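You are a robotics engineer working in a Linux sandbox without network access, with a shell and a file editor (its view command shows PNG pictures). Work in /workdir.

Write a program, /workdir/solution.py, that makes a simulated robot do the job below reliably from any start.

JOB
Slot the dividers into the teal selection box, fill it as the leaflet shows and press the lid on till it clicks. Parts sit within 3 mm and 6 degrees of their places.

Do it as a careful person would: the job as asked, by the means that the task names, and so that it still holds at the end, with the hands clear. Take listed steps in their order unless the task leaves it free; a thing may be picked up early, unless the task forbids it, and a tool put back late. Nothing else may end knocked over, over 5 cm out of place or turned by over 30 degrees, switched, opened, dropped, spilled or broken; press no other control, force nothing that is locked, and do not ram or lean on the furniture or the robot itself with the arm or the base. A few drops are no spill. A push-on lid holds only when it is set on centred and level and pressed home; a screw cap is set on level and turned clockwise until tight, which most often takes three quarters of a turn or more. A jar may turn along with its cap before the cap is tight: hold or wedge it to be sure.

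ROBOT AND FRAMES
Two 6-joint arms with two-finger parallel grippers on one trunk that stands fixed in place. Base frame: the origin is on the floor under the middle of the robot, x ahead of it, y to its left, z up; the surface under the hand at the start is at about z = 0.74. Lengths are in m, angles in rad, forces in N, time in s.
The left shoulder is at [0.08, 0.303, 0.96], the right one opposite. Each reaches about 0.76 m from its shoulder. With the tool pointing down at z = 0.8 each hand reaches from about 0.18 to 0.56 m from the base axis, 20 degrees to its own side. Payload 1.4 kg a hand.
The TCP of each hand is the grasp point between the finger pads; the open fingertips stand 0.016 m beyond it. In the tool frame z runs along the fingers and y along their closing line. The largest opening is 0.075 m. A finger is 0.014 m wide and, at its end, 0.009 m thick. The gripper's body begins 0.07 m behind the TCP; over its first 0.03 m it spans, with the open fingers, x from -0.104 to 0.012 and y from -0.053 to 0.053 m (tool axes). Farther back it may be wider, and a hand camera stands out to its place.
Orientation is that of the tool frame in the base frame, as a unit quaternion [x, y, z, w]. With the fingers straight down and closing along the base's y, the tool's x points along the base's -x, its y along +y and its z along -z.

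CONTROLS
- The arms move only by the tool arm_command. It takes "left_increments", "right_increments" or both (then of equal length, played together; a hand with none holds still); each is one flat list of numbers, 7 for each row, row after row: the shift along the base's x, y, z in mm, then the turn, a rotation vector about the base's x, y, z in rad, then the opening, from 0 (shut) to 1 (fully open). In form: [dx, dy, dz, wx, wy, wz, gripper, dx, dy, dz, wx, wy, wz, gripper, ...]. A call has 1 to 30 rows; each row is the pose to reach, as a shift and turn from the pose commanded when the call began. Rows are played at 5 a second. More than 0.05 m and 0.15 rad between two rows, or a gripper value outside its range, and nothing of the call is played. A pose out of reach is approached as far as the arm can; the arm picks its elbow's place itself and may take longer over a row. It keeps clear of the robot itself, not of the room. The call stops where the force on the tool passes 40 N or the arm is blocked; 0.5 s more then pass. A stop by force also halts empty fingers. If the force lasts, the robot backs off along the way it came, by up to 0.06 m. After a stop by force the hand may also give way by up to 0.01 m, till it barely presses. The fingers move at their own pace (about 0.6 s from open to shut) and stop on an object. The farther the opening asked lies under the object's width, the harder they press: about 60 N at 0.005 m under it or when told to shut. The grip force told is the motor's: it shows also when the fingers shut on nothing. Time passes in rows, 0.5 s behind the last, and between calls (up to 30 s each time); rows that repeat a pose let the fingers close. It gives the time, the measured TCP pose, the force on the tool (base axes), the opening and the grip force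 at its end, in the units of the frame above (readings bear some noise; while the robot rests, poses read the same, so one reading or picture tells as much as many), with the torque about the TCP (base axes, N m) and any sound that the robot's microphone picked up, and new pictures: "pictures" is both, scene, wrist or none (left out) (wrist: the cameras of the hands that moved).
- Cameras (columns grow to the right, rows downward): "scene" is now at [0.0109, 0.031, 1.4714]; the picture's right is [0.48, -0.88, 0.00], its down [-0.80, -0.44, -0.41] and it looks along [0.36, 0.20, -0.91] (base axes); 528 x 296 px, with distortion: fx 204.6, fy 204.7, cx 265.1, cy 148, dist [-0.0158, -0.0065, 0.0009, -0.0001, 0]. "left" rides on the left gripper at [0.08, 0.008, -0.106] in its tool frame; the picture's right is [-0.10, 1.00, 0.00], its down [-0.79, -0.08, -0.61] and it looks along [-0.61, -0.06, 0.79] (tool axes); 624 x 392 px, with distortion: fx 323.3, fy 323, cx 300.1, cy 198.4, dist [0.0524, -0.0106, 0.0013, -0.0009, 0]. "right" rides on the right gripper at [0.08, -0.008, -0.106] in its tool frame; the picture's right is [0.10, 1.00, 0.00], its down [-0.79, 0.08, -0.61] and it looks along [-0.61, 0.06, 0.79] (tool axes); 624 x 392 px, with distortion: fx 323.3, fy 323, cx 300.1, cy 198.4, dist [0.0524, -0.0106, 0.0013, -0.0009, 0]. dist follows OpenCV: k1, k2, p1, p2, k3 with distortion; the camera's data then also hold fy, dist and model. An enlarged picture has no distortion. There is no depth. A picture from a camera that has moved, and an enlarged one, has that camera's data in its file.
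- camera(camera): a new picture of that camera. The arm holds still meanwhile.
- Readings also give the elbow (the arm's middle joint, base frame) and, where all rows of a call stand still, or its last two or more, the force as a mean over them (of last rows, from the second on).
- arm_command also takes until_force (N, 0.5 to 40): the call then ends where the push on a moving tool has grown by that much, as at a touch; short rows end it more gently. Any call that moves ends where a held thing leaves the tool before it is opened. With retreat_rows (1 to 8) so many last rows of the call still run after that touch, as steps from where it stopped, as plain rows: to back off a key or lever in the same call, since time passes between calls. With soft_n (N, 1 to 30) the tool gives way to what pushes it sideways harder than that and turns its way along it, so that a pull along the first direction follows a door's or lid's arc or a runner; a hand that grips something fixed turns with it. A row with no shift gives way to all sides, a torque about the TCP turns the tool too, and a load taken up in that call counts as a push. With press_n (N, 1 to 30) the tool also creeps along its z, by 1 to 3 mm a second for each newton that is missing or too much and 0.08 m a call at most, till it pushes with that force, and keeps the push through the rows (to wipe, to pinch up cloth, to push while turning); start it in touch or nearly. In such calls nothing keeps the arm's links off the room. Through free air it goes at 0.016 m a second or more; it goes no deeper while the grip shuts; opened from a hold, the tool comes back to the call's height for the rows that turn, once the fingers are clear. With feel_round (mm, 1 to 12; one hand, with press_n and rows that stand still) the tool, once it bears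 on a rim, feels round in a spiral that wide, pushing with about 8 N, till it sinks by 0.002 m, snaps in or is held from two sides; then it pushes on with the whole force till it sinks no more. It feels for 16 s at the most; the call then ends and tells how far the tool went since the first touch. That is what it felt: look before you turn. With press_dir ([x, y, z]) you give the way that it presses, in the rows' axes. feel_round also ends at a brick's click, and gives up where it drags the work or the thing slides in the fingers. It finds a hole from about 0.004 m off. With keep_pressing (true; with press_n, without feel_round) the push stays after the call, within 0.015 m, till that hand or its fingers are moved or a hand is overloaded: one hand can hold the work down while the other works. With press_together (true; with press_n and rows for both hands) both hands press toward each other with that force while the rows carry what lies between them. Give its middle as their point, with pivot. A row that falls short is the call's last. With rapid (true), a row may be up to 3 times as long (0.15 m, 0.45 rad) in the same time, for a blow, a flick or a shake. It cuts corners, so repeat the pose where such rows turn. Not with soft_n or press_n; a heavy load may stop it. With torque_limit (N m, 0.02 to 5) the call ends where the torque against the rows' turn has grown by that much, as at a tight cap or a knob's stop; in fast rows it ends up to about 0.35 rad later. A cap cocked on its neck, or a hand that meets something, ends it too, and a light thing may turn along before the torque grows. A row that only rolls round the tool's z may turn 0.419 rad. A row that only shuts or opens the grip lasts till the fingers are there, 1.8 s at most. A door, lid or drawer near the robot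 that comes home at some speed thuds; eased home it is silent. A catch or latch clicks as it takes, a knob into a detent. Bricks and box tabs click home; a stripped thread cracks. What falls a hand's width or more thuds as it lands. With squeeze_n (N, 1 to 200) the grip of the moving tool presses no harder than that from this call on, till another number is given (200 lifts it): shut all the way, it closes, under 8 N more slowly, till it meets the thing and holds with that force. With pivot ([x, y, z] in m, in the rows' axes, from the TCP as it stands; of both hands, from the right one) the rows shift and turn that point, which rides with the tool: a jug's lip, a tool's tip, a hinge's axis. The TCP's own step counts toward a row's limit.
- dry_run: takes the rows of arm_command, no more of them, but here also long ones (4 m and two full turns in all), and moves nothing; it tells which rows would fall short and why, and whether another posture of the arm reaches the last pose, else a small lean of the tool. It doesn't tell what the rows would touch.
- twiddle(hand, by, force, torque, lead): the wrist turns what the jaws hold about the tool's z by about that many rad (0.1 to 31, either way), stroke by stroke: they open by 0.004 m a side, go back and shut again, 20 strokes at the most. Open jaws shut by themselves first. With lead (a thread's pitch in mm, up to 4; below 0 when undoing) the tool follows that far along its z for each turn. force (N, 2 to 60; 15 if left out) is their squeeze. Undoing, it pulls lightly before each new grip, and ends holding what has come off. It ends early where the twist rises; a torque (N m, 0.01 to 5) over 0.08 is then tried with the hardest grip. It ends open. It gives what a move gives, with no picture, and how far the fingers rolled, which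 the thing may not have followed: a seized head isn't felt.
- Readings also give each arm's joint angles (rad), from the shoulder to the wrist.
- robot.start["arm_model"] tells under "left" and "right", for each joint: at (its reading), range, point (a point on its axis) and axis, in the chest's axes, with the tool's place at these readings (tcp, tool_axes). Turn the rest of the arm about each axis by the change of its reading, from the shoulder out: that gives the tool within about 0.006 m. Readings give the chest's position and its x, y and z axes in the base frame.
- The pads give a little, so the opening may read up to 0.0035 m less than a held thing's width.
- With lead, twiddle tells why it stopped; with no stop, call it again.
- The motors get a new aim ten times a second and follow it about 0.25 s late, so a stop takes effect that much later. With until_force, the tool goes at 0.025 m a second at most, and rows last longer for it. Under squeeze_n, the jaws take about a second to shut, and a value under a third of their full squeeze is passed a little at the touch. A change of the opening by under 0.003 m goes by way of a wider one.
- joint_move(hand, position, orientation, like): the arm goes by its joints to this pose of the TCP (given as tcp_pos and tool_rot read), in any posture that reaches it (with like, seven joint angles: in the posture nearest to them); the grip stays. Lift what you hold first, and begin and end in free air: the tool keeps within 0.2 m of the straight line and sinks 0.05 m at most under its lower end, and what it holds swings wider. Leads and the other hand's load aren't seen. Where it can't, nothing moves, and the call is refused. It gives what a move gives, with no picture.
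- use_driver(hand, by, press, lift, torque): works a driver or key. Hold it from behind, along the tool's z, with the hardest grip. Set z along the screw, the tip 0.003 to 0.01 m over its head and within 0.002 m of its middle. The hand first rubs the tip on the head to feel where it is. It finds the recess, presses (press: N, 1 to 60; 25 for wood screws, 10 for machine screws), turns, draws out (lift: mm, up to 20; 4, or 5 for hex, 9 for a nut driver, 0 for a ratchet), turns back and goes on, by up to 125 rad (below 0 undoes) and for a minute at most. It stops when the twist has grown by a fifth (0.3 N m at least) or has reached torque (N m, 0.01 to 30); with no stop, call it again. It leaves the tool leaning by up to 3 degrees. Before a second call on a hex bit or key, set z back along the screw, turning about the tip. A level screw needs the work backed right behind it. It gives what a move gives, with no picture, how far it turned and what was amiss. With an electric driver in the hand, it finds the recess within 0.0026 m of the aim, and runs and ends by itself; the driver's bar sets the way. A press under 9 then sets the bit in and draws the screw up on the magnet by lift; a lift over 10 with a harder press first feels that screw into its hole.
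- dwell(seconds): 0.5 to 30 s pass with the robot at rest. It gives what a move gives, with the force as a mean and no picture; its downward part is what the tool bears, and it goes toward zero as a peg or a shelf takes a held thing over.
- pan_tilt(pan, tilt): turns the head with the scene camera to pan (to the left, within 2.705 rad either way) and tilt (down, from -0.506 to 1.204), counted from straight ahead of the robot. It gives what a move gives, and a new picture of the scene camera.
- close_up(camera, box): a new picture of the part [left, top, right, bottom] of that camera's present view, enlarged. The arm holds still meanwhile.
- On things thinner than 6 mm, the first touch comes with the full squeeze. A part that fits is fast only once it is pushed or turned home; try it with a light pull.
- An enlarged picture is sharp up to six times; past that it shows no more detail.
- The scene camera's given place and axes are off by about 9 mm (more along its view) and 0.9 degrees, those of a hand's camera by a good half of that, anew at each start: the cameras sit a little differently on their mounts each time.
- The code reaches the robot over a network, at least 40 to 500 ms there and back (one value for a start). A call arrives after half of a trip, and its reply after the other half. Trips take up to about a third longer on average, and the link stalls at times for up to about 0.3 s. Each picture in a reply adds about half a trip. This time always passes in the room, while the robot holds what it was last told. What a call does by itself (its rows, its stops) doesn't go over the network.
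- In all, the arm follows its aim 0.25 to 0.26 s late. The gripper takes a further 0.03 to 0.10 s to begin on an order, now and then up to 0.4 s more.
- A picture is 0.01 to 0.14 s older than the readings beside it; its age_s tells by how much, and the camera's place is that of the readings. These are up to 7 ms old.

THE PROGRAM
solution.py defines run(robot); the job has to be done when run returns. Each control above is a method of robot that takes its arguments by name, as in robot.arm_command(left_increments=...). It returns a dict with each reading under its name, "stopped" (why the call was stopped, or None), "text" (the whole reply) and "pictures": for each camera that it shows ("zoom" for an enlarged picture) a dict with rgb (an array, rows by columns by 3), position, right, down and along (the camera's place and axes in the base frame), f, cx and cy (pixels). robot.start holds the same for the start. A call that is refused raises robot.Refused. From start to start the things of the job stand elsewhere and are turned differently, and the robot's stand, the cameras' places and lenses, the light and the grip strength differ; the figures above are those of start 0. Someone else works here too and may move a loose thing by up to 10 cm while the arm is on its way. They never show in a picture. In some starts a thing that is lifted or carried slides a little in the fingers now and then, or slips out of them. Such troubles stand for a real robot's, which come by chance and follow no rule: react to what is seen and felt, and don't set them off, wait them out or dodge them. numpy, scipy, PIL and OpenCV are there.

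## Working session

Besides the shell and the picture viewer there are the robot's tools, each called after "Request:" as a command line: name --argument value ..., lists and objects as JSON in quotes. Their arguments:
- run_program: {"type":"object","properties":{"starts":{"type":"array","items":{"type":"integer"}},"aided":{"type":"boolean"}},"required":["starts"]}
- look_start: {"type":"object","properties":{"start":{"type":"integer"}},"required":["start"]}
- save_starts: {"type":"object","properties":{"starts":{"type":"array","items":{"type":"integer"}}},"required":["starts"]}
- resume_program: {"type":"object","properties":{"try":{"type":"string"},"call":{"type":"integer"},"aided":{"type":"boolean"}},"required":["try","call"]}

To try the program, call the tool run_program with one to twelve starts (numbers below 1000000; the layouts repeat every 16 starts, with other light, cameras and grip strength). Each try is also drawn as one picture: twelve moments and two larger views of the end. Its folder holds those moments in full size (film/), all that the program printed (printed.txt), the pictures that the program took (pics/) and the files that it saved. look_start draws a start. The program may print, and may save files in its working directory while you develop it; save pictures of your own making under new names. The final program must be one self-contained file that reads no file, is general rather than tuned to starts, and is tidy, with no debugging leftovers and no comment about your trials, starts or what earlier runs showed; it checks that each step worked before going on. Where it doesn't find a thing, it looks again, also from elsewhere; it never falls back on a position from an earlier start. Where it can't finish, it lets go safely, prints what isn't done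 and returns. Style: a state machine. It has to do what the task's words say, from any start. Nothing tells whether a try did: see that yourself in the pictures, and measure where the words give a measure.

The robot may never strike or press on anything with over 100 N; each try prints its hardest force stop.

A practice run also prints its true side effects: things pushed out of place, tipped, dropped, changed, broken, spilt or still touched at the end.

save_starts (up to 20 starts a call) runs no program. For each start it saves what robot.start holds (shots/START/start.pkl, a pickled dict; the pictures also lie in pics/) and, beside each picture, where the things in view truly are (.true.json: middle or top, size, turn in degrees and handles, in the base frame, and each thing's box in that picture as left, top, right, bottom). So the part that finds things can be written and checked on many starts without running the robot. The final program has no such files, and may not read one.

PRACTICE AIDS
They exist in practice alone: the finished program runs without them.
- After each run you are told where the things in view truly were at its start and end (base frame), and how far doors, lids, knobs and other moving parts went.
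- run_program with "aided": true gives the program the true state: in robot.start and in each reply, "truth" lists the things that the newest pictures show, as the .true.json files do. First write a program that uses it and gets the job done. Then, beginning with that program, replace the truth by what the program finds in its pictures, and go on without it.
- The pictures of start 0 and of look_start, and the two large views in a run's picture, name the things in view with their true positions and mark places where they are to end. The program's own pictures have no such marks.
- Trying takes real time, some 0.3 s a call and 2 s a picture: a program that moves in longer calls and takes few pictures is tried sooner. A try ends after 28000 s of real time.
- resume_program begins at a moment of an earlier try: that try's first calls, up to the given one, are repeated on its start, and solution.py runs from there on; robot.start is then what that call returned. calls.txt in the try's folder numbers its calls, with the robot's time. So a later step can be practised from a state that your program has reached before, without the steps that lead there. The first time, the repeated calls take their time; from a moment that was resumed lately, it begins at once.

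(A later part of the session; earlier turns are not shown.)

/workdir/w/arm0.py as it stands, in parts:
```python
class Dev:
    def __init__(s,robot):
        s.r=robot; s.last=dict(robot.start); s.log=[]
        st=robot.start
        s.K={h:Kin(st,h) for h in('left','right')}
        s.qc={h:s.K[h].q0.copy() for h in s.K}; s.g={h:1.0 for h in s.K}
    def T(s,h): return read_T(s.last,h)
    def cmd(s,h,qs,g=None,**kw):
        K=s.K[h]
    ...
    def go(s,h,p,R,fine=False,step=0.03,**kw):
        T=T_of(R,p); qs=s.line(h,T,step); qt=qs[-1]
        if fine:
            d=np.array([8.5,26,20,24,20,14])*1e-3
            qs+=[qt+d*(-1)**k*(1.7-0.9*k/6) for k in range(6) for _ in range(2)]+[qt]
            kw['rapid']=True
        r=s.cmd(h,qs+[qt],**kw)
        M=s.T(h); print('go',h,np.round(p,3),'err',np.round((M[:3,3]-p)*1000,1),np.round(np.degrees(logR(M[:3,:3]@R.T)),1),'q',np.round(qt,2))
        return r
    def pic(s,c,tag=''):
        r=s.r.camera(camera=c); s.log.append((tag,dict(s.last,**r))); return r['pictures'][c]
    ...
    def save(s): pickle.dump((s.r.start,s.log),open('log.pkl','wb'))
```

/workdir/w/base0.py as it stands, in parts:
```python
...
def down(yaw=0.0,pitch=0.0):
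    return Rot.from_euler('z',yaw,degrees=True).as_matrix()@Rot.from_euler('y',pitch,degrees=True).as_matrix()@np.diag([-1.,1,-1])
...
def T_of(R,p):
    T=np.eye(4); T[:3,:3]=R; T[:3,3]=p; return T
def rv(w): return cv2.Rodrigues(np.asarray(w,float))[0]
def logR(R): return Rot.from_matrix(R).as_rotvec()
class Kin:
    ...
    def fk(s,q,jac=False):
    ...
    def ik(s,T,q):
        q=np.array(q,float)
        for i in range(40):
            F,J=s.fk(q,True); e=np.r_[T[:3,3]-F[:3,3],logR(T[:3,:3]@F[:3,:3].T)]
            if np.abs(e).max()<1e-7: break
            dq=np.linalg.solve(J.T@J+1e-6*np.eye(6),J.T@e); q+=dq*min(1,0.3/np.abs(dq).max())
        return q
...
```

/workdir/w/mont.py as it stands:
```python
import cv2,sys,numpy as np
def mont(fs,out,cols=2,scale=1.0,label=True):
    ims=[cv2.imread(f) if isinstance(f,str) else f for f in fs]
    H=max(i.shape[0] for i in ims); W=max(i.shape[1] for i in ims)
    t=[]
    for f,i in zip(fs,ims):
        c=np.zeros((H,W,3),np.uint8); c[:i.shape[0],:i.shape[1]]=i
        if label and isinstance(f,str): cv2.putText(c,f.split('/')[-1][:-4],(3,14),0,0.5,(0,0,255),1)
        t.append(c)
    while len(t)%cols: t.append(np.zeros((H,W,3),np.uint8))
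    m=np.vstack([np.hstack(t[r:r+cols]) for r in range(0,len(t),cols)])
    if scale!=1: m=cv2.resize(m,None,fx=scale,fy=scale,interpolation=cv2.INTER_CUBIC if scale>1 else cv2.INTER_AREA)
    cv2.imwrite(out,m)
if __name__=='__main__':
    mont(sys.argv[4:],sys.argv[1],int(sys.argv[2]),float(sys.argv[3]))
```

View /workdir/w/a.png

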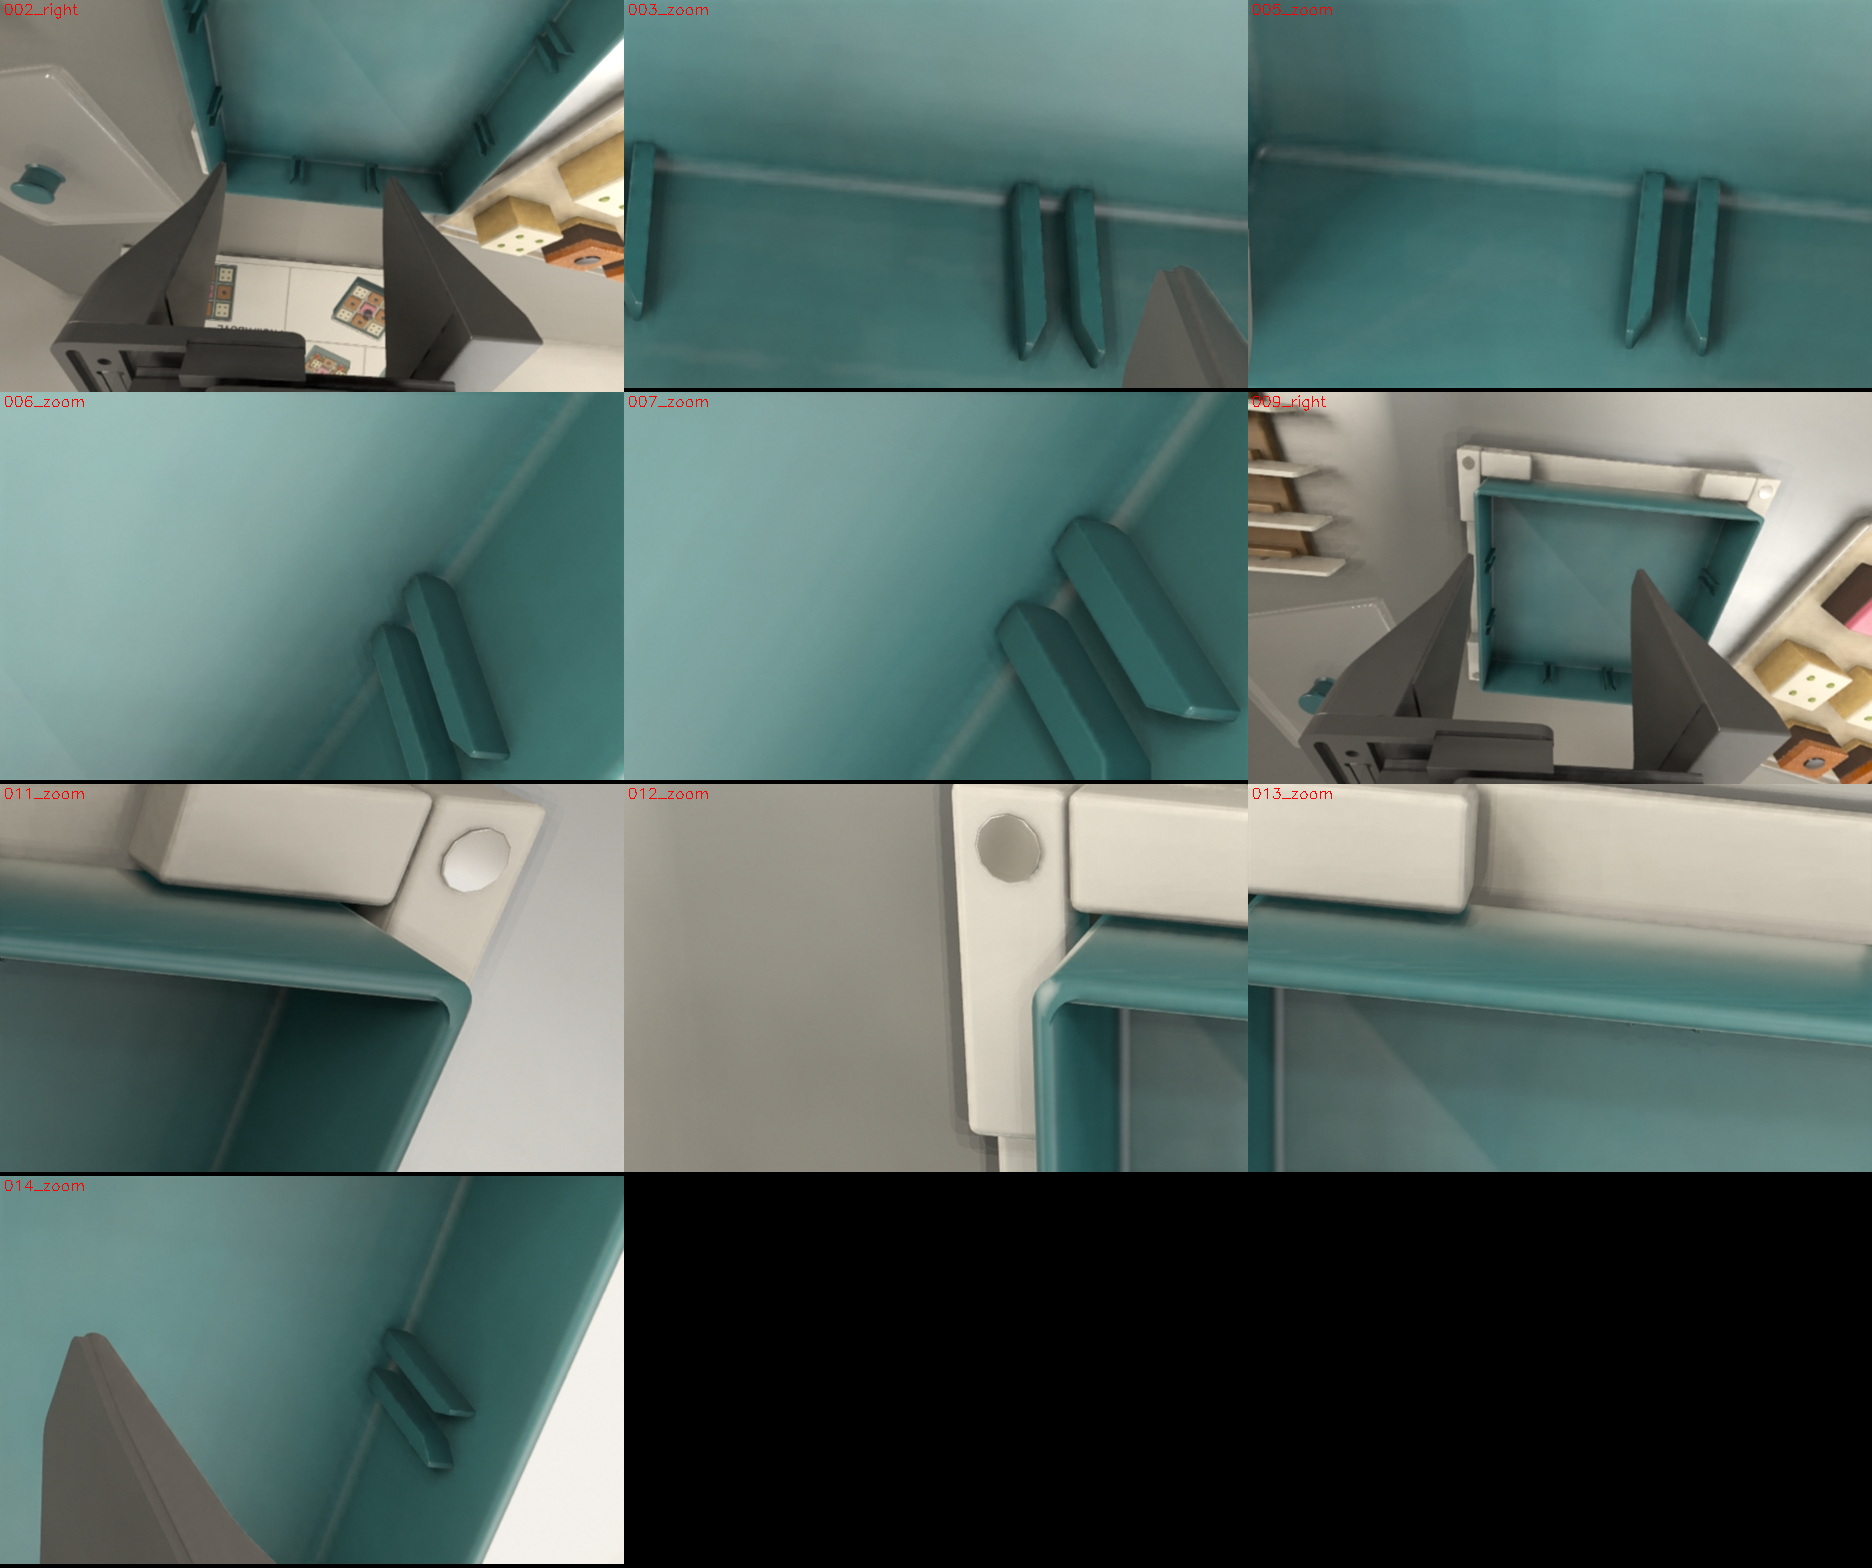

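View /workdir/w/b.png

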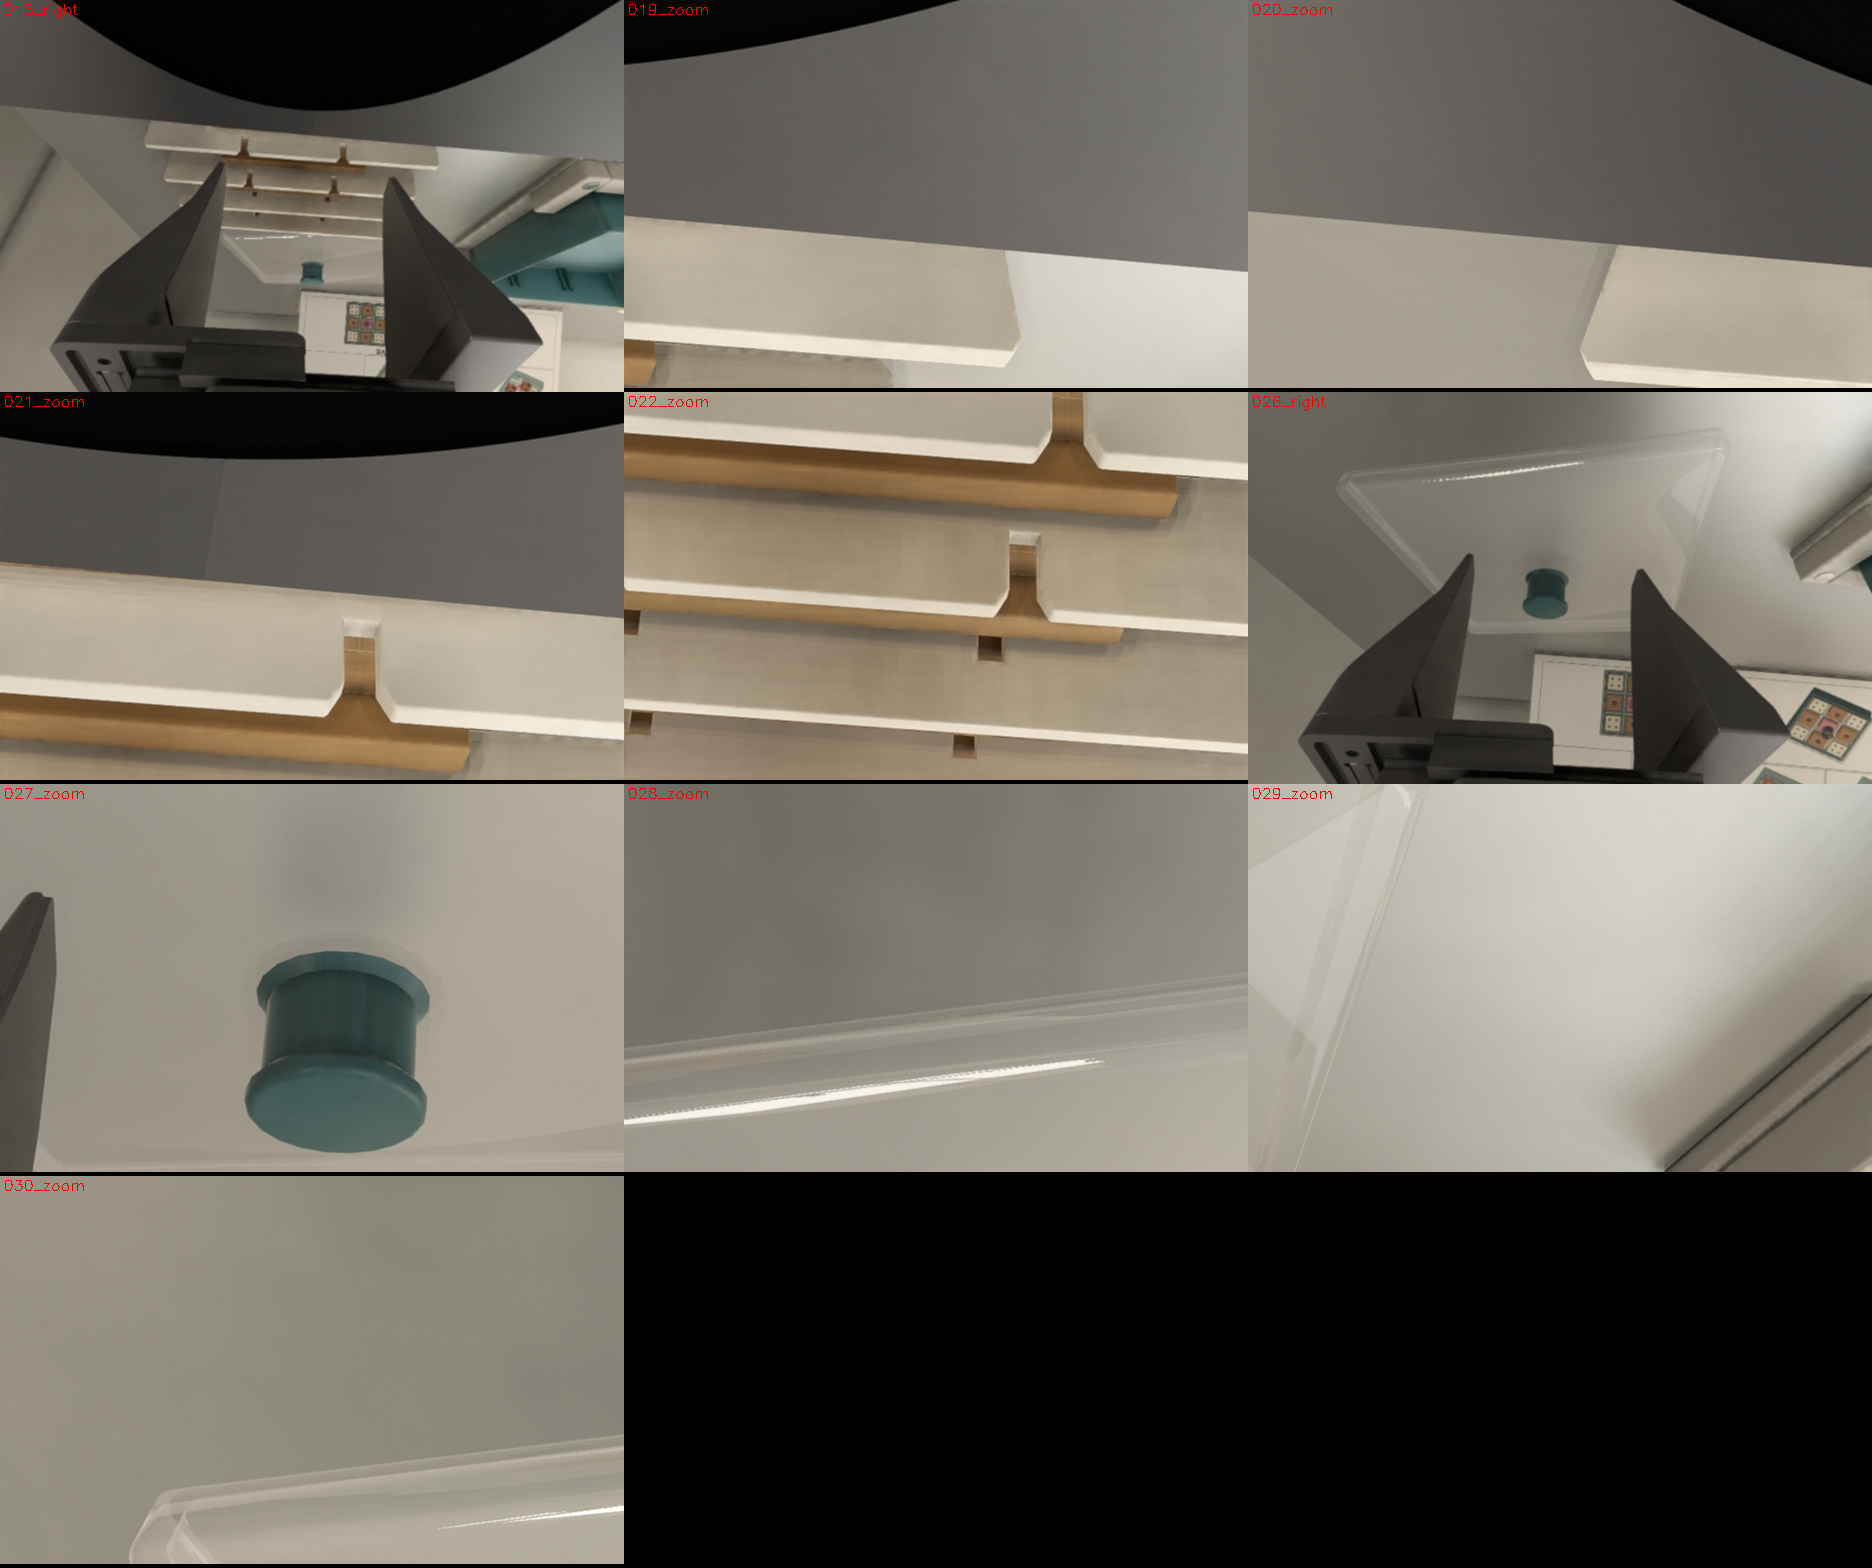

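Request:
look_start --start 1

```text
clock: 0.0
left_tcp_pos: [0.2564, 0.4722, 0.9594]
left_tool_rot: [-0.007, 1.0, -0.001, -0.005]
left_contact_force: [1.0, 0.1, 0.3]
left_ft_torque: [0.0, 0.03, 0.0]
left_grip_width: 0.0752
left_finger_force: 0.0
left_joint angles: [-0.62, 0.103, 0.0, 1.799, 1.248, 1.576, -0.606]
left_elbow: [0.0973, 0.3238, 1.2258]
right_tcp_pos: [0.3183, -0.0961, 0.9652]
right_tool_rot: [-0.008, 1.0, 0.012, 0.003]
right_contact_force: [-0.3, 0.1, -0.4]
right_ft_torque: [0.02, -0.03, 0.01]
right_grip_width: 0.0749
right_finger_force: 0.1
right_joint angles: [0.586, 0.342, 0.0, 1.482, 1.3, 1.553, 0.571]
right_elbow: [0.1494, -0.24, 1.2089]
chest position: [-0.0, -0.0, 0.9601]
chest axes: [[1.0, 0.0, 0.0], [0.0, 1.0, 0.0], [0.0, 0.0, 1.0]]
head pan, tilt: [0.072, 0.913]
pictures: runs/009_start1/pics/000_scene.png, runs/009_start1/pics/000_right.png, runs/009_start1/pics/000_left.png
```

```bash
cd /workdir; ls runs; python3 w/mont.py w/a.png 2 1.5 runs/009_start1/pics/000_scene.png runs/009_start1/pics/000_right.png
```

```text
001_start0
003_start14
004_start1
005_start1
005_start2
006_start0
006_start3
007_start0
007_start3
008_start1
009_start1
```

View /workdir/w/a.png

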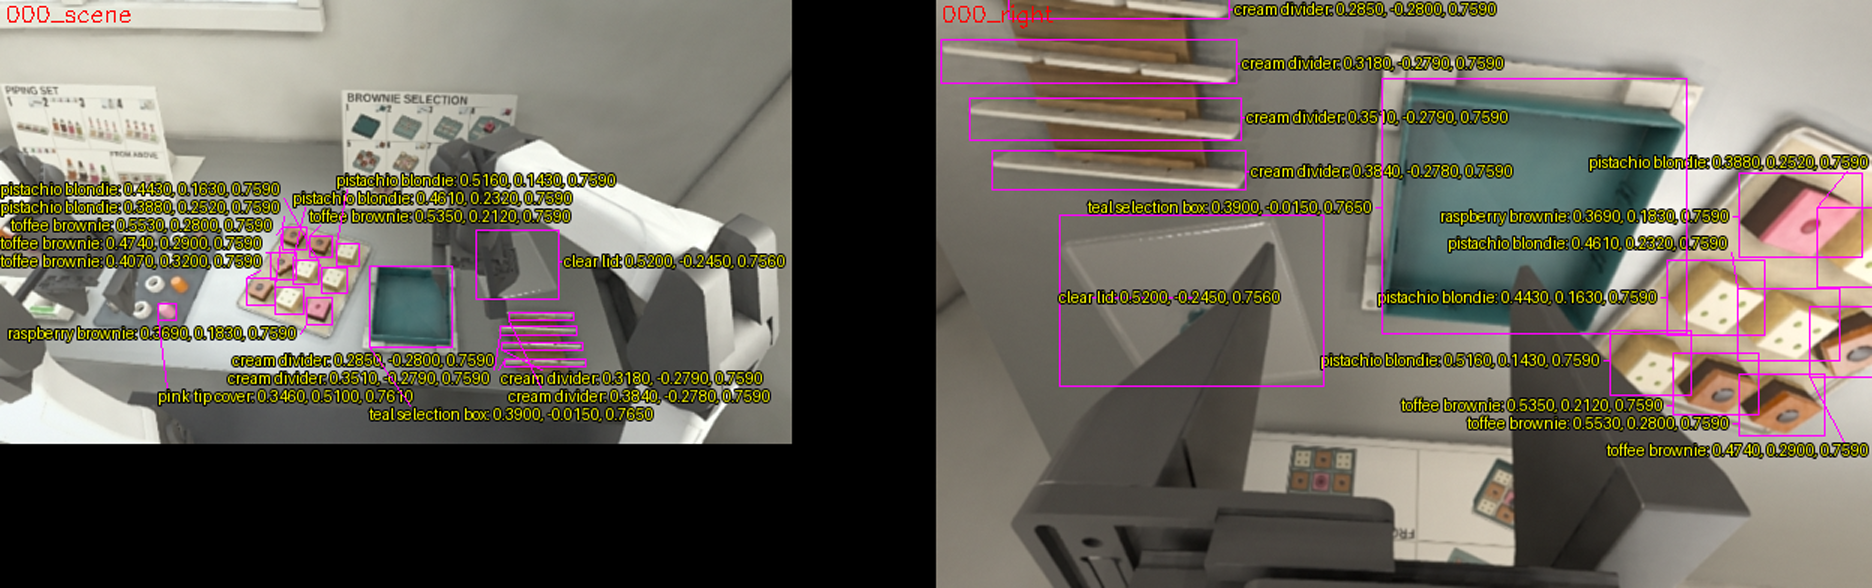

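View /workdir/runs/008_start1/film.png

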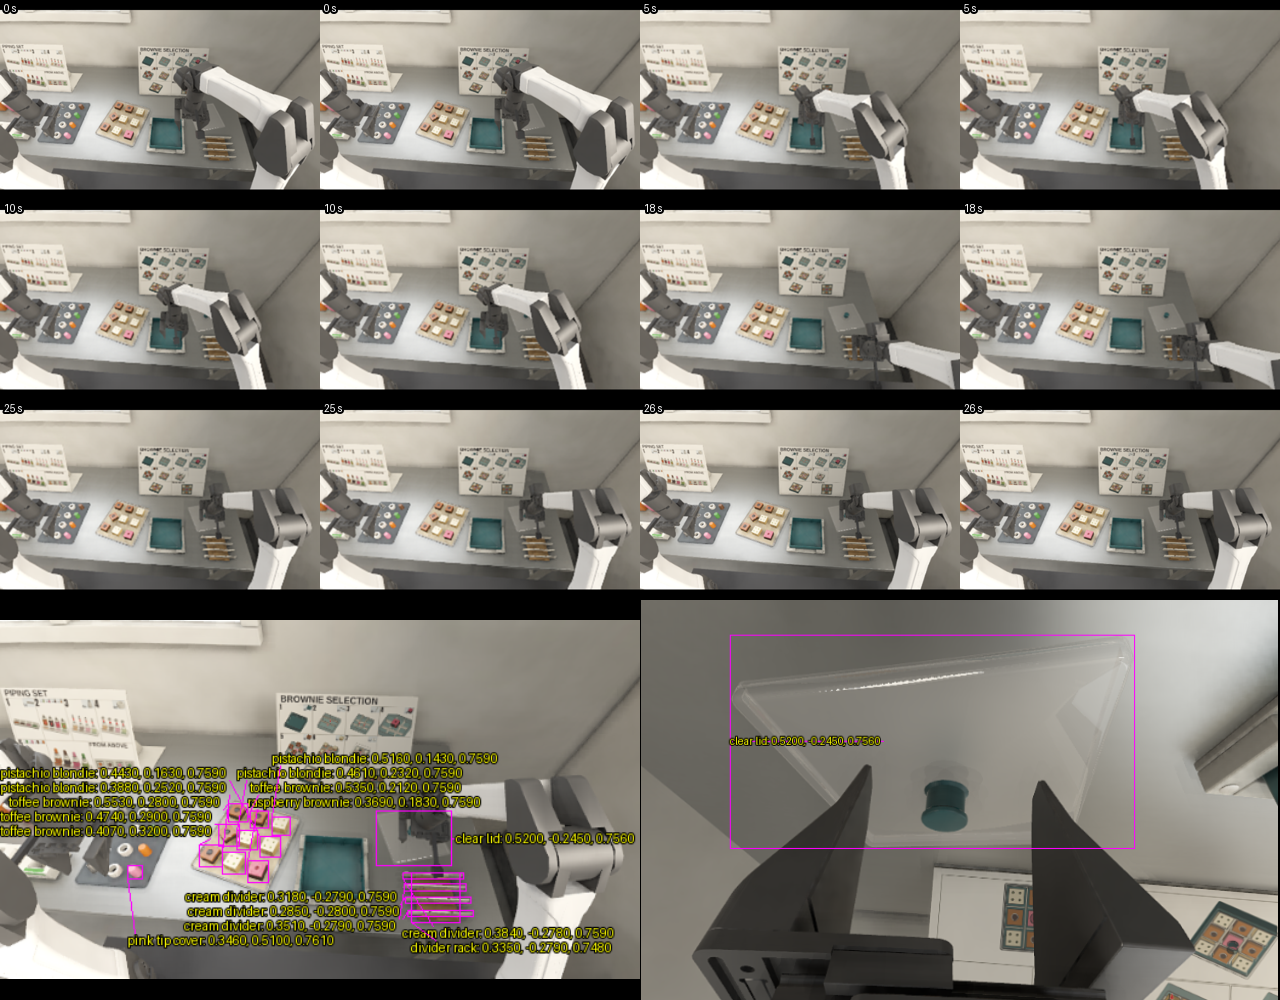

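```bash
cd /workdir; cat w/base0.py w/arm0.py > solution.py; cat >> solution.py <<'E'
def run(robot):
    x=Dev(robot); rng=np.random.default_rng(1)
    b=np.array([t['centre'] for t in robot.start['truth'] if 'selection' in t['name']][0])
    x.go('left',[0.28,0.42,0.93],down(0))
    for h,sg in (('right',1),('left',-1)):
        K=x.K[h]; n=0
        x.go(h,[b[0]-0.04,b[1]-sg*0.08,0.9],down(0,-10))
        for yaw in [-35,-20,0,0,0,0,0,20,30,45,45,60,75,90,90,90,90,90,110,120]:
            for k in range(200):
                R=down(sg*yaw+rng.uniform(-4,4),rng.uniform(-22,4))@rv([rng.uniform(-0.15,0.15),0,0])
                z=rng.uniform(0.83,0.91)
                a=R@np.array([-0.45,0,0.89]); cam=R@np.array([0.08,0,-0.106])
                tgt=b+np.r_[rng.uniform(-0.025,0.025,2),0.02]
                p=tgt-a*((z+cam[2]-tgt[2])/-a[2])-cam
                q=K.ik(T_of(R,p),x.qc[h])
                if np.all(q>K.rng[:,0]+0.12) and np.all(q<K.rng[:,1]-0.12) and q[2]>0.4 and np.abs(K.fk(q)-T_of(R,p)).max()<1e-4: break
            else: continue
            x.go(h,p,R); x.pic(h,'box')
        x.go(h,[0.30,-sg*0.33,0.93],down(0))
        for g in (0.75,0.5,0.25,0.0,1.0):
            x.cmd(h,[x.qc[h]]*3,g=g); x.pic(h,'finger')
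    x.save()
E
sed -i "s/M=s.T(h); print('go'/M=s.T(h); s.quiet or print('go'/; s/^class Dev:/class Dev:\n    quiet=True/" solution.py w/arm0.py
```

```text
(no output)
```

Request:
run_program --starts '[1,2,8]' --aided true

```text
start 1: the program ran to its end; ended at 104 s after 105 calls; force stops 0; side effects: none; picture: runs/010_start1/film.png
truly, at the start (base frame, m): cream divider middle [0.285, -0.28, 0.759], turned -89.0 degrees; cream divider middle [0.318, -0.279, 0.759], turned -89.0 degrees; cream divider middle [0.351, -0.279, 0.759], turned -89.0 degrees; cream divider middle [0.384, -0.278, 0.759], turned -89.0 degrees; raspberry brownie middle [0.369, 0.183, 0.759], turned -102.0 degrees; toffee brownie middle [0.407, 0.32, 0.759], turned -109.0 degrees; toffee brownie middle [0.474, 0.29, 0.759], turned -138.0 degrees; toffee brownie middle [0.553, 0.28, 0.759], turned -107.0 degrees; toffee brownie middle [0.535, 0.212, 0.759], turned -102.0 degrees; pistachio blondie middle [0.388, 0.252, 0.759], turned -109.0 degrees; pistachio blondie middle [0.461, 0.232, 0.759], turned -104.0 degrees; pistachio blondie middle [0.443, 0.163, 0.759], turned -107.0 degrees; pistachio blondie middle [0.516, 0.143, 0.759], turned -102.0 degrees; clear lid middle [0.52, -0.245, 0.756], turned -165.0 degrees; pink tip cover middle [0.346, 0.51, 0.761], turned -90.0 degrees; teal selection box middle [0.39, -0.015, 0.765], turned -90.0 degrees
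truly, at the end (base frame, m): cream divider middle [0.285, -0.28, 0.759], turned -89.0 degrees; cream divider middle [0.318, -0.279, 0.759], turned -89.0 degrees; cream divider middle [0.351, -0.279, 0.759], turned -89.0 degrees; cream divider middle [0.384, -0.278, 0.759], turned -89.0 degrees; raspberry brownie middle [0.369, 0.183, 0.759], turned -102.0 degrees; toffee brownie middle [0.407, 0.32, 0.759], turned -109.0 degrees; toffee brownie middle [0.474, 0.29, 0.759], turned -138.0 degrees; toffee brownie middle [0.553, 0.28, 0.759], turned -107.0 degrees; toffee brownie middle [0.535, 0.212, 0.759], turned -102.0 degrees; pistachio blondie middle [0.388, 0.252, 0.759], turned -109.0 degrees; pistachio blondie middle [0.461, 0.232, 0.759], turned -104.0 degrees; pistachio blondie middle [0.443, 0.163, 0.759], turned -107.0 degrees; pistachio blondie middle [0.516, 0.143, 0.759], turned -102.0 degrees; clear lid middle [0.52, -0.245, 0.756], turned -165.0 degrees; divider rack middle [0.335, -0.279, 0.748], turned -89.0 degrees; pink tip cover middle [0.346, 0.51, 0.761], turned -90.0 degrees

start 2: the program ran to its end; ended at 94 s after 105 calls; force stops 0; side effects: none; picture: runs/010_start2/film.png
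truly, at the start (base frame, m): cream divider middle [0.233, -0.203, 0.759], turned -77.0 degrees; cream divider middle [0.266, -0.195, 0.759], turned -77.0 degrees; cream divider middle [0.298, -0.188, 0.759], turned -77.0 degrees; cream divider middle [0.33, -0.18, 0.759], turned -77.0 degrees; raspberry brownie middle [0.301, 0.283, 0.759], turned 165.0 degrees; toffee brownie middle [0.344, 0.434, 0.759], turned -114.0 degrees; toffee brownie middle [0.415, 0.408, 0.759], turned -109.0 degrees; toffee brownie middle [0.487, 0.381, 0.759], turned -112.0 degrees; toffee brownie middle [0.462, 0.315, 0.759], turned -107.0 degrees; pistachio blondie middle [0.307, 0.356, 0.759], turned -74.0 degrees; pistachio blondie middle [0.396, 0.353, 0.759], turned 171.0 degrees; pistachio blondie middle [0.366, 0.274, 0.759], turned -112.0 degrees; pistachio blondie middle [0.438, 0.248, 0.759], turned -107.0 degrees; clear lid middle [0.463, -0.215, 0.756], turned 5.0 degrees; teal selection box middle [0.34, 0.035, 0.765], turned -90.0 degrees; brownie tray middle [0.391, 0.341, 0.745], turned -110.0 degrees
truly, at the end (base frame, m): cream divider middle [0.233, -0.203, 0.759], turned -77.0 degrees; cream divider middle [0.266, -0.195, 0.759], turned -77.0 degrees; cream divider middle [0.298, -0.188, 0.759], turned -77.0 degrees; cream divider middle [0.33, -0.18, 0.759], turned -77.0 degrees; raspberry brownie middle [0.301, 0.283, 0.759], turned 165.0 degrees; toffee brownie middle [0.344, 0.434, 0.759], turned -114.0 degrees; toffee brownie middle [0.415, 0.408, 0.759], turned -109.0 degrees; toffee brownie middle [0.487, 0.381, 0.759], turned -112.0 degrees; toffee brownie middle [0.462, 0.315, 0.759], turned -107.0 degrees; pistachio blondie middle [0.307, 0.356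, 0.759], turned -74.0 degrees; pistachio blondie middle [0.396, 0.353, 0.759], turned 171.0 degrees; pistachio blondie middle [0.366, 0.274, 0.759], turned -112.0 degrees; pistachio blondie middle [0.438, 0.248, 0.759], turned -107.0 degrees; clear lid middle [0.463, -0.215, 0.756], turned 5.0 degrees; brownie tray middle [0.391, 0.341, 0.745], turned -110.0 degrees; divider rack middle [0.282, -0.191, 0.748], turned -77.0 degrees

start 8: the program ran to its end; ended at 107 s after 105 calls; force stops 0; side effects: none; picture: runs/010_start8/film.png
truly, at the start (base frame, m): cream divider middle [0.209, -0.256, 0.759], turned -89.0 degrees; cream divider middle [0.242, -0.255, 0.759], turned -89.0 degrees; cream divider middle [0.275, -0.255, 0.759], turned -89.0 degrees; cream divider middle [0.308, -0.254, 0.759], turned -89.0 degrees; raspberry brownie middle [0.325, 0.152, 0.759], turned -92.0 degrees; toffee brownie middle [0.349, 0.277, 0.759], turned 94.0 degrees; toffee brownie middle [0.413, 0.287, 0.759], turned -94.0 degrees; toffee brownie middle [0.504, 0.29, 0.759], turned 147.0 degrees; toffee brownie middle [0.483, 0.21, 0.759], turned -92.0 degrees; pistachio blondie middle [0.308, 0.219, 0.759], turned 3.0 degrees; pistachio blondie middle [0.407, 0.216, 0.759], turned -94.0 degrees; pistachio blondie middle [0.409, 0.131, 0.759], turned 13.0 degrees; pistachio blondie middle [0.477, 0.139, 0.759], turned -92.0 degrees; clear lid middle [0.461, -0.258, 0.756], turned -86.0 degrees; teal selection box middle [0.29, -0.015, 0.765], turned -90.0 degrees; brownie tray middle [0.407, 0.216, 0.745], turned -95.0 degrees
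truly, at the end (base frame, m): cream divider middle [0.209, -0.256, 0.759], turned -89.0 degrees; cream divider middle [0.242, -0.255, 0.759], turned -89.0 degrees; cream divider middle [0.275, -0.255, 0.759], turned -89.0 degrees; cream divider middle [0.308, -0.254, 0.759], turned -89.0 degrees; raspberry brownie middle [0.325, 0.152, 0.759], turned -92.0 degrees; toffee brownie middle [0.349, 0.277, 0.759], turned 94.0 degrees; toffee brownie middle [0.413, 0.287, 0.759], turned -94.0 degrees; toffee brownie middle [0.504, 0.29, 0.759], turned 147.0 degrees; toffee brownie middle [0.483, 0.21, 0.759], turned -92.0 degrees; pistachio blondie middle [0.308, 0.219, 0.759], turned 3.0 degrees; pistachio blondie middle [0.407, 0.216, 0.759], turned -94.0 degrees; pistachio blondie middle [0.409, 0.131, 0.759], turned 13.0 degrees; pistachio blondie middle [0.477, 0.139, 0.759], turned -92.0 degrees; clear lid middle [0.461, -0.258, 0.756], turned -86.0 degrees; divider rack middle [0.258, -0.255, 0.748], turned -89.0 degrees; brownie tray middle [0.407, 0.216, 0.745], turned -95.0 degrees
```

```bash
cd /workdir; python3 - <<'E'
import pickle,sys,numpy as np,cv2
sys.path.insert(0,'w'); from mont import mont
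ims=[]
for s,idx in ((1,(2,14,27,38)),(2,(3,15,28,40)),(8,(4,16,29,41))):
    st,L=pickle.load(open(f'runs/010_start{s}/log.pkl','rb'))
    for i in idx:
        p=list(L[i][1]['pictures'].values())[0]; ims.append(p['rgb'][:,:,::-1].copy())
mont(ims,'w/a.png',4,0.75)
p=ims[4]; c=cv2.resize(p[0:130,180:480],None,fx=5,fy=5,interpolation=cv2.INTER_NEAREST); cv2.imwrite('w/b.png',c)
E
```

```text
(no output)
```

View /workdir/w/a.png

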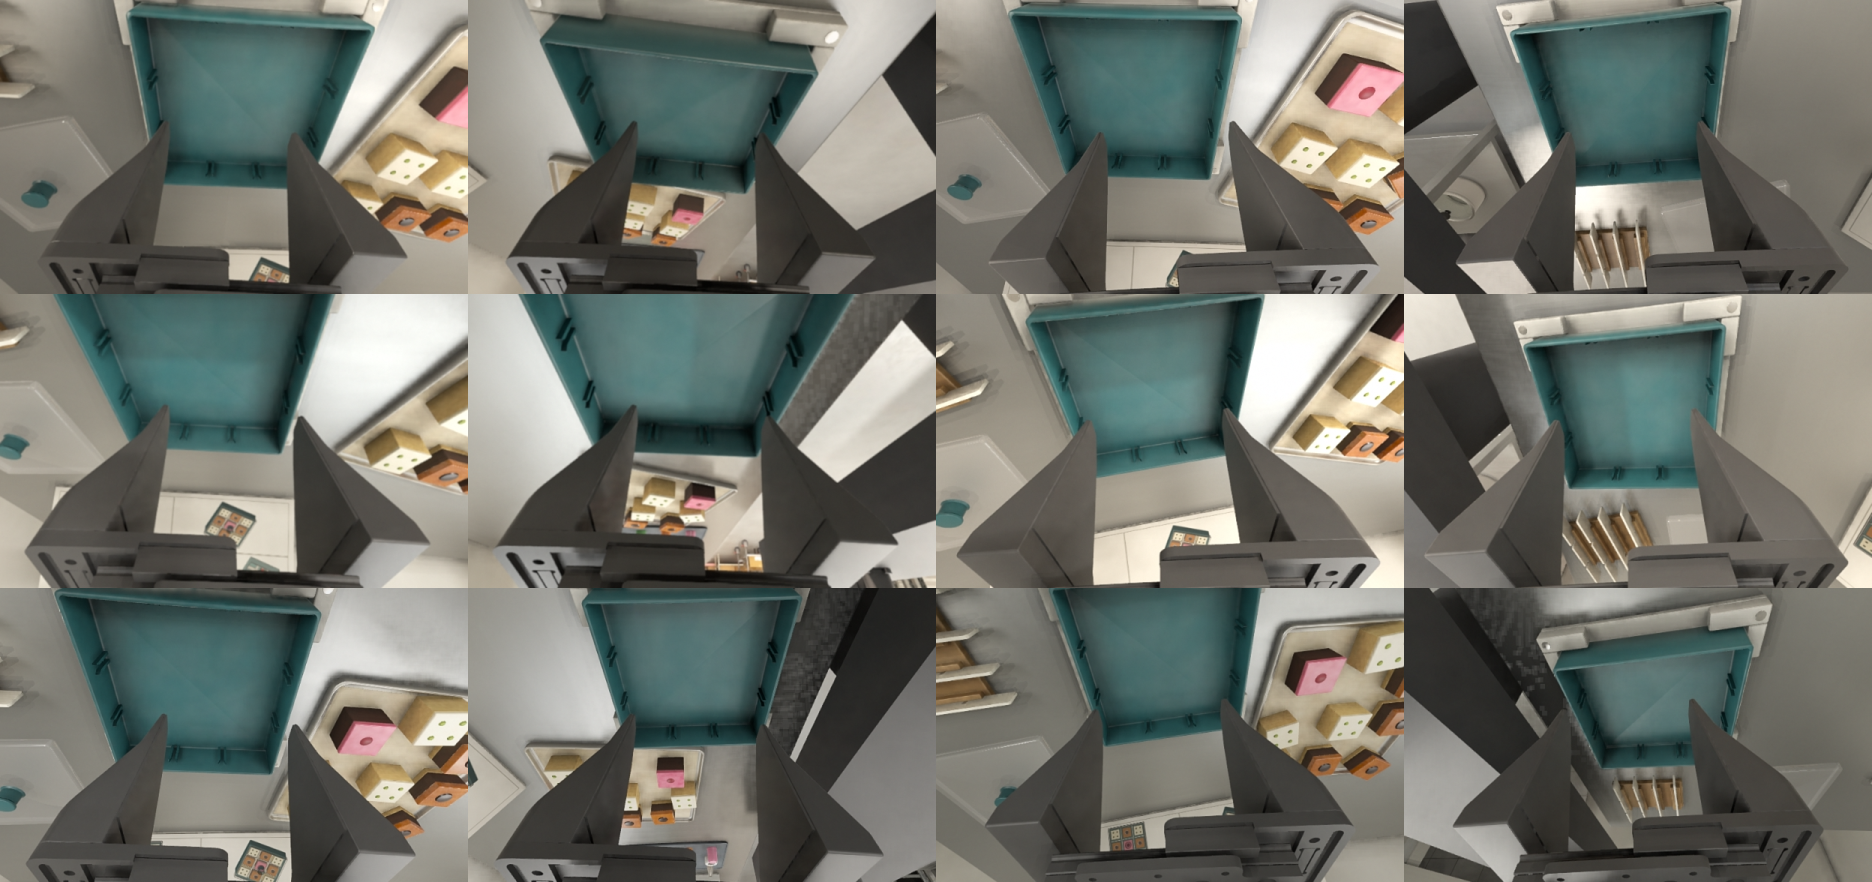

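```bash
cd /workdir; cat > w/vis0.py <<'E'
from base0 import *
from scipy.ndimage import map_coordinates
def inv(T): return T_of(T[:3,:3].T,-T[:3,:3].T@T[:3,3])
def app(T,P): return np.asarray(P)@T[:3,:3].T+T[:3,3]
def expT(x): return T_of(rv(x[3:6]),x[:3])
def logT(T): return np.r_[T[:3,3],logR(T[:3,:3])]
class View:
    def __init__(s,p):
        s.rgb=np.asarray(p['rgb'],np.float32); s.h,s.w=s.rgb.shape[:2]
        s.T=T_of(Rot.from_matrix(np.array([p['right'],p['down'],p['along']]).T).as_matrix(),p['position'])
        s.f=np.array([p['f'],p.get('fy',p['f'])]); s.c=np.array([p['cx'],p['cy']]); s.dist=np.array(p.get('dist',np.zeros(5)),float)
        s.teal=s.rgb[...,1:].mean(2)-s.rgb[...,0]; s.grey=s.rgb.mean(2)
    def px(s,C):
        C=np.asarray(C,float); z=np.maximum(C[...,2],1e-3); x=np.clip(C[...,0]/z,-1.8,1.8); y=np.clip(C[...,1]/z,-1.8,1.8); k1,k2,p1,p2,k3=s.dist
        r2=x*x+y*y; k=1+r2*(k1+r2*(k2+r2*k3))
        return np.stack([x*k+2*p1*x*y+p2*(r2+2*x*x),y*k+p1*(r2+2*y*y)+2*p2*x*y],-1)*s.f+s.c
    def ray(s,uv):
        uv=np.asarray(uv,float); K=np.array([[s.f[0],0,s.c[0]],[0,s.f[1],s.c[1]],[0,0,1]])
        x=cv2.undistortPoints(uv.reshape(-1,1,2),K,s.dist).reshape(uv.shape)
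        return np.concatenate([x,np.ones(uv.shape[:-1]+(1,))],-1)
    def at(s,img,uv):
        return map_coordinates(img,[uv[...,1],uv[...,0]],order=1,mode='nearest')
def load(run):
    st,L=pickle.load(open(f'/workdir/runs/{run}/log.pkl','rb')); out=[]
    for tag,r in L:
        c,p=list(r['pictures'].items())[0]; out.append((tag,c,View(p),r))
    return st,out
E
cat > w/t1.py <<'E'
from vis0 import *
st,L=load('010_start2'); v=L[3][2]
np.set_printoptions(precision=0,linewidth=220,formatter={'float':lambda v:'%4.0f'%v})
for row,c0 in ((60,105),(60,405)):
    print(v.rgb[row,c0-12:c0+28].T); print(v.teal[row,c0-12:c0+28]); print()
print(v.rgb[165:215,300].T); print(v.teal[165:215,300])
st,L=load('010_start1'); v=L[27][2]
print(v.rgb[0:40,250].T); print(v.teal[0:40,250])
cv2.imwrite('b.png',np.vstack([cv2.resize(x,None,fx=4,fy=4,interpolation=cv2.INTER_NEAREST) for x in (v.rgb[:130,80:440,::-1],np.dstack([np.clip(v.teal[:130,80:440]*3+60,0,255)]*3))]))
E
cd w; python3 t1.py
```

```text
[[ 135  134  135  133  135  133  130  125  112   93   85   88   86   77   67   61   60   60   58   58   56   55   56   55   54   52   50   49   47   46   42   41   39   37   35   31   24   21   19   20]
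 [ 132  130  130  129  131  129  128  128  125  118  119  127  128  121  113  110  110  111  109  109  107  106  106  105  104  102  101   98   95   91   85   82   78   74   70   65   57   54   51   51]
 [ 120  118  119  117  119  117  117  119  118  112  115  125  127  120  112  109  108  110  109  109  107  105  105  104  104  101  100   97   94   91   86   84   79   75   70   65   57   53   51   51]]
[  -9  -10  -10  -10  -10  -10   -8   -2   10   22   32   38   42   44   46   48   49   50   51   51   51   50   50   50   50   50   50   48   48   45   44   42   40   38   35   34   33   32   32   31]

[[  26   22   17   15   10    8    5    6    7    7   10   15   15   16   18   21   22   23   23   23   26   27   28   29   32   35   39   43   53   70   92  115  130  159  195  213  222  228  228  229]
 [  47   43   39   37   30   24   20   20   20   20   25   32   34   38   41   45   47   50   52   52   55   58   61   62   65   69   72   78   91  109  130  149  157  176  202  214  222  229  230  231]
 [  47   43   38   36   30   23   18   19   20   21   25   32   34   38   40   44   47   49   52   52   55   57   59   61   64   67   71   76   88  107  128  146  151  167  191  205  215  224  226  228]]
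[  21   21   22   22   20   16   14   14   13   14   15   17   19   22   22   24   25   26   29   29   29   30   32   32   32   33   32   34   36   38   37   32   24   12    2   -4   -4   -2    0    0]

[[  67   64   62   58   57   54   51   49   46   46   52   61   58   47   43   44   44   45   45   46   44   47   47   47   48   49   50   51   51   54   54   53   57   59   61   63   63   64   65   67   69   71   76
    86   99  117  137  146  150  151]
 [ 105  102   99   95   94   91   89   85   82   80   82   89   86   77   75   77   78   79   80   81   79   81   81   81   82   83   84   85   85   89   90   89   93   96  100  102  103  105  106  109  110  112  116
   122  127  133  142  144  144  144]
 [ 105  101   99   95   94   91   88   85   82   80   82   88   85   76   74   77   78   79   80   80   79   81   81   80   81   82   83   84   85   89   89   89   93   96   98  101  102  104  104  107  108  110  114
   120  123  127  134  134  133  132]]
[  38   38   37   37   37   37   38   36   36   34   30   28   28   30   32   33   34   34   35   34   35   34   34   34   34   34   34   34   34   35   36   36   36   37   38   38   40   40   40   41   40   40   39
   35   26   13    1   -7  -12  -13]
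[[ 157  154  155  161  157  141  106  108  102   92   82   72   67   63   61   60   59   58   59   67   73   76   72   65   60   53   48   49   49   51   51   50   50   50   50   49   50   51   51   56]
 [ 150  148  149  156  153  140  109  115  111  105   99   95   95   96   99  100  102  103  106  116  122  124  118  107   93   77   69   70   71   72   72   72   72   72   74   73   74   75   76   82]
 [ 140  136  138  145  142  131  101  108  106  100   96   93   93   94   96   98   99  100  103  113  119  122  117  105   91   76   68   69   70   71   71   71   71   71   72   72   73   74   74   80]]
[ -12  -12  -12  -10  -10   -6   -1    4    6   10   16   22   27   32   36   39   42   44   46   48   48   47   46   41   32   24   20   20   22   20   20   22   22   22   23   24   24   24   24   25][ WARN:0@4.095] global loadsave.cpp:1063 imwrite_ Unsupported depth image for selected encoder is fallbacked to CV_8U.
```

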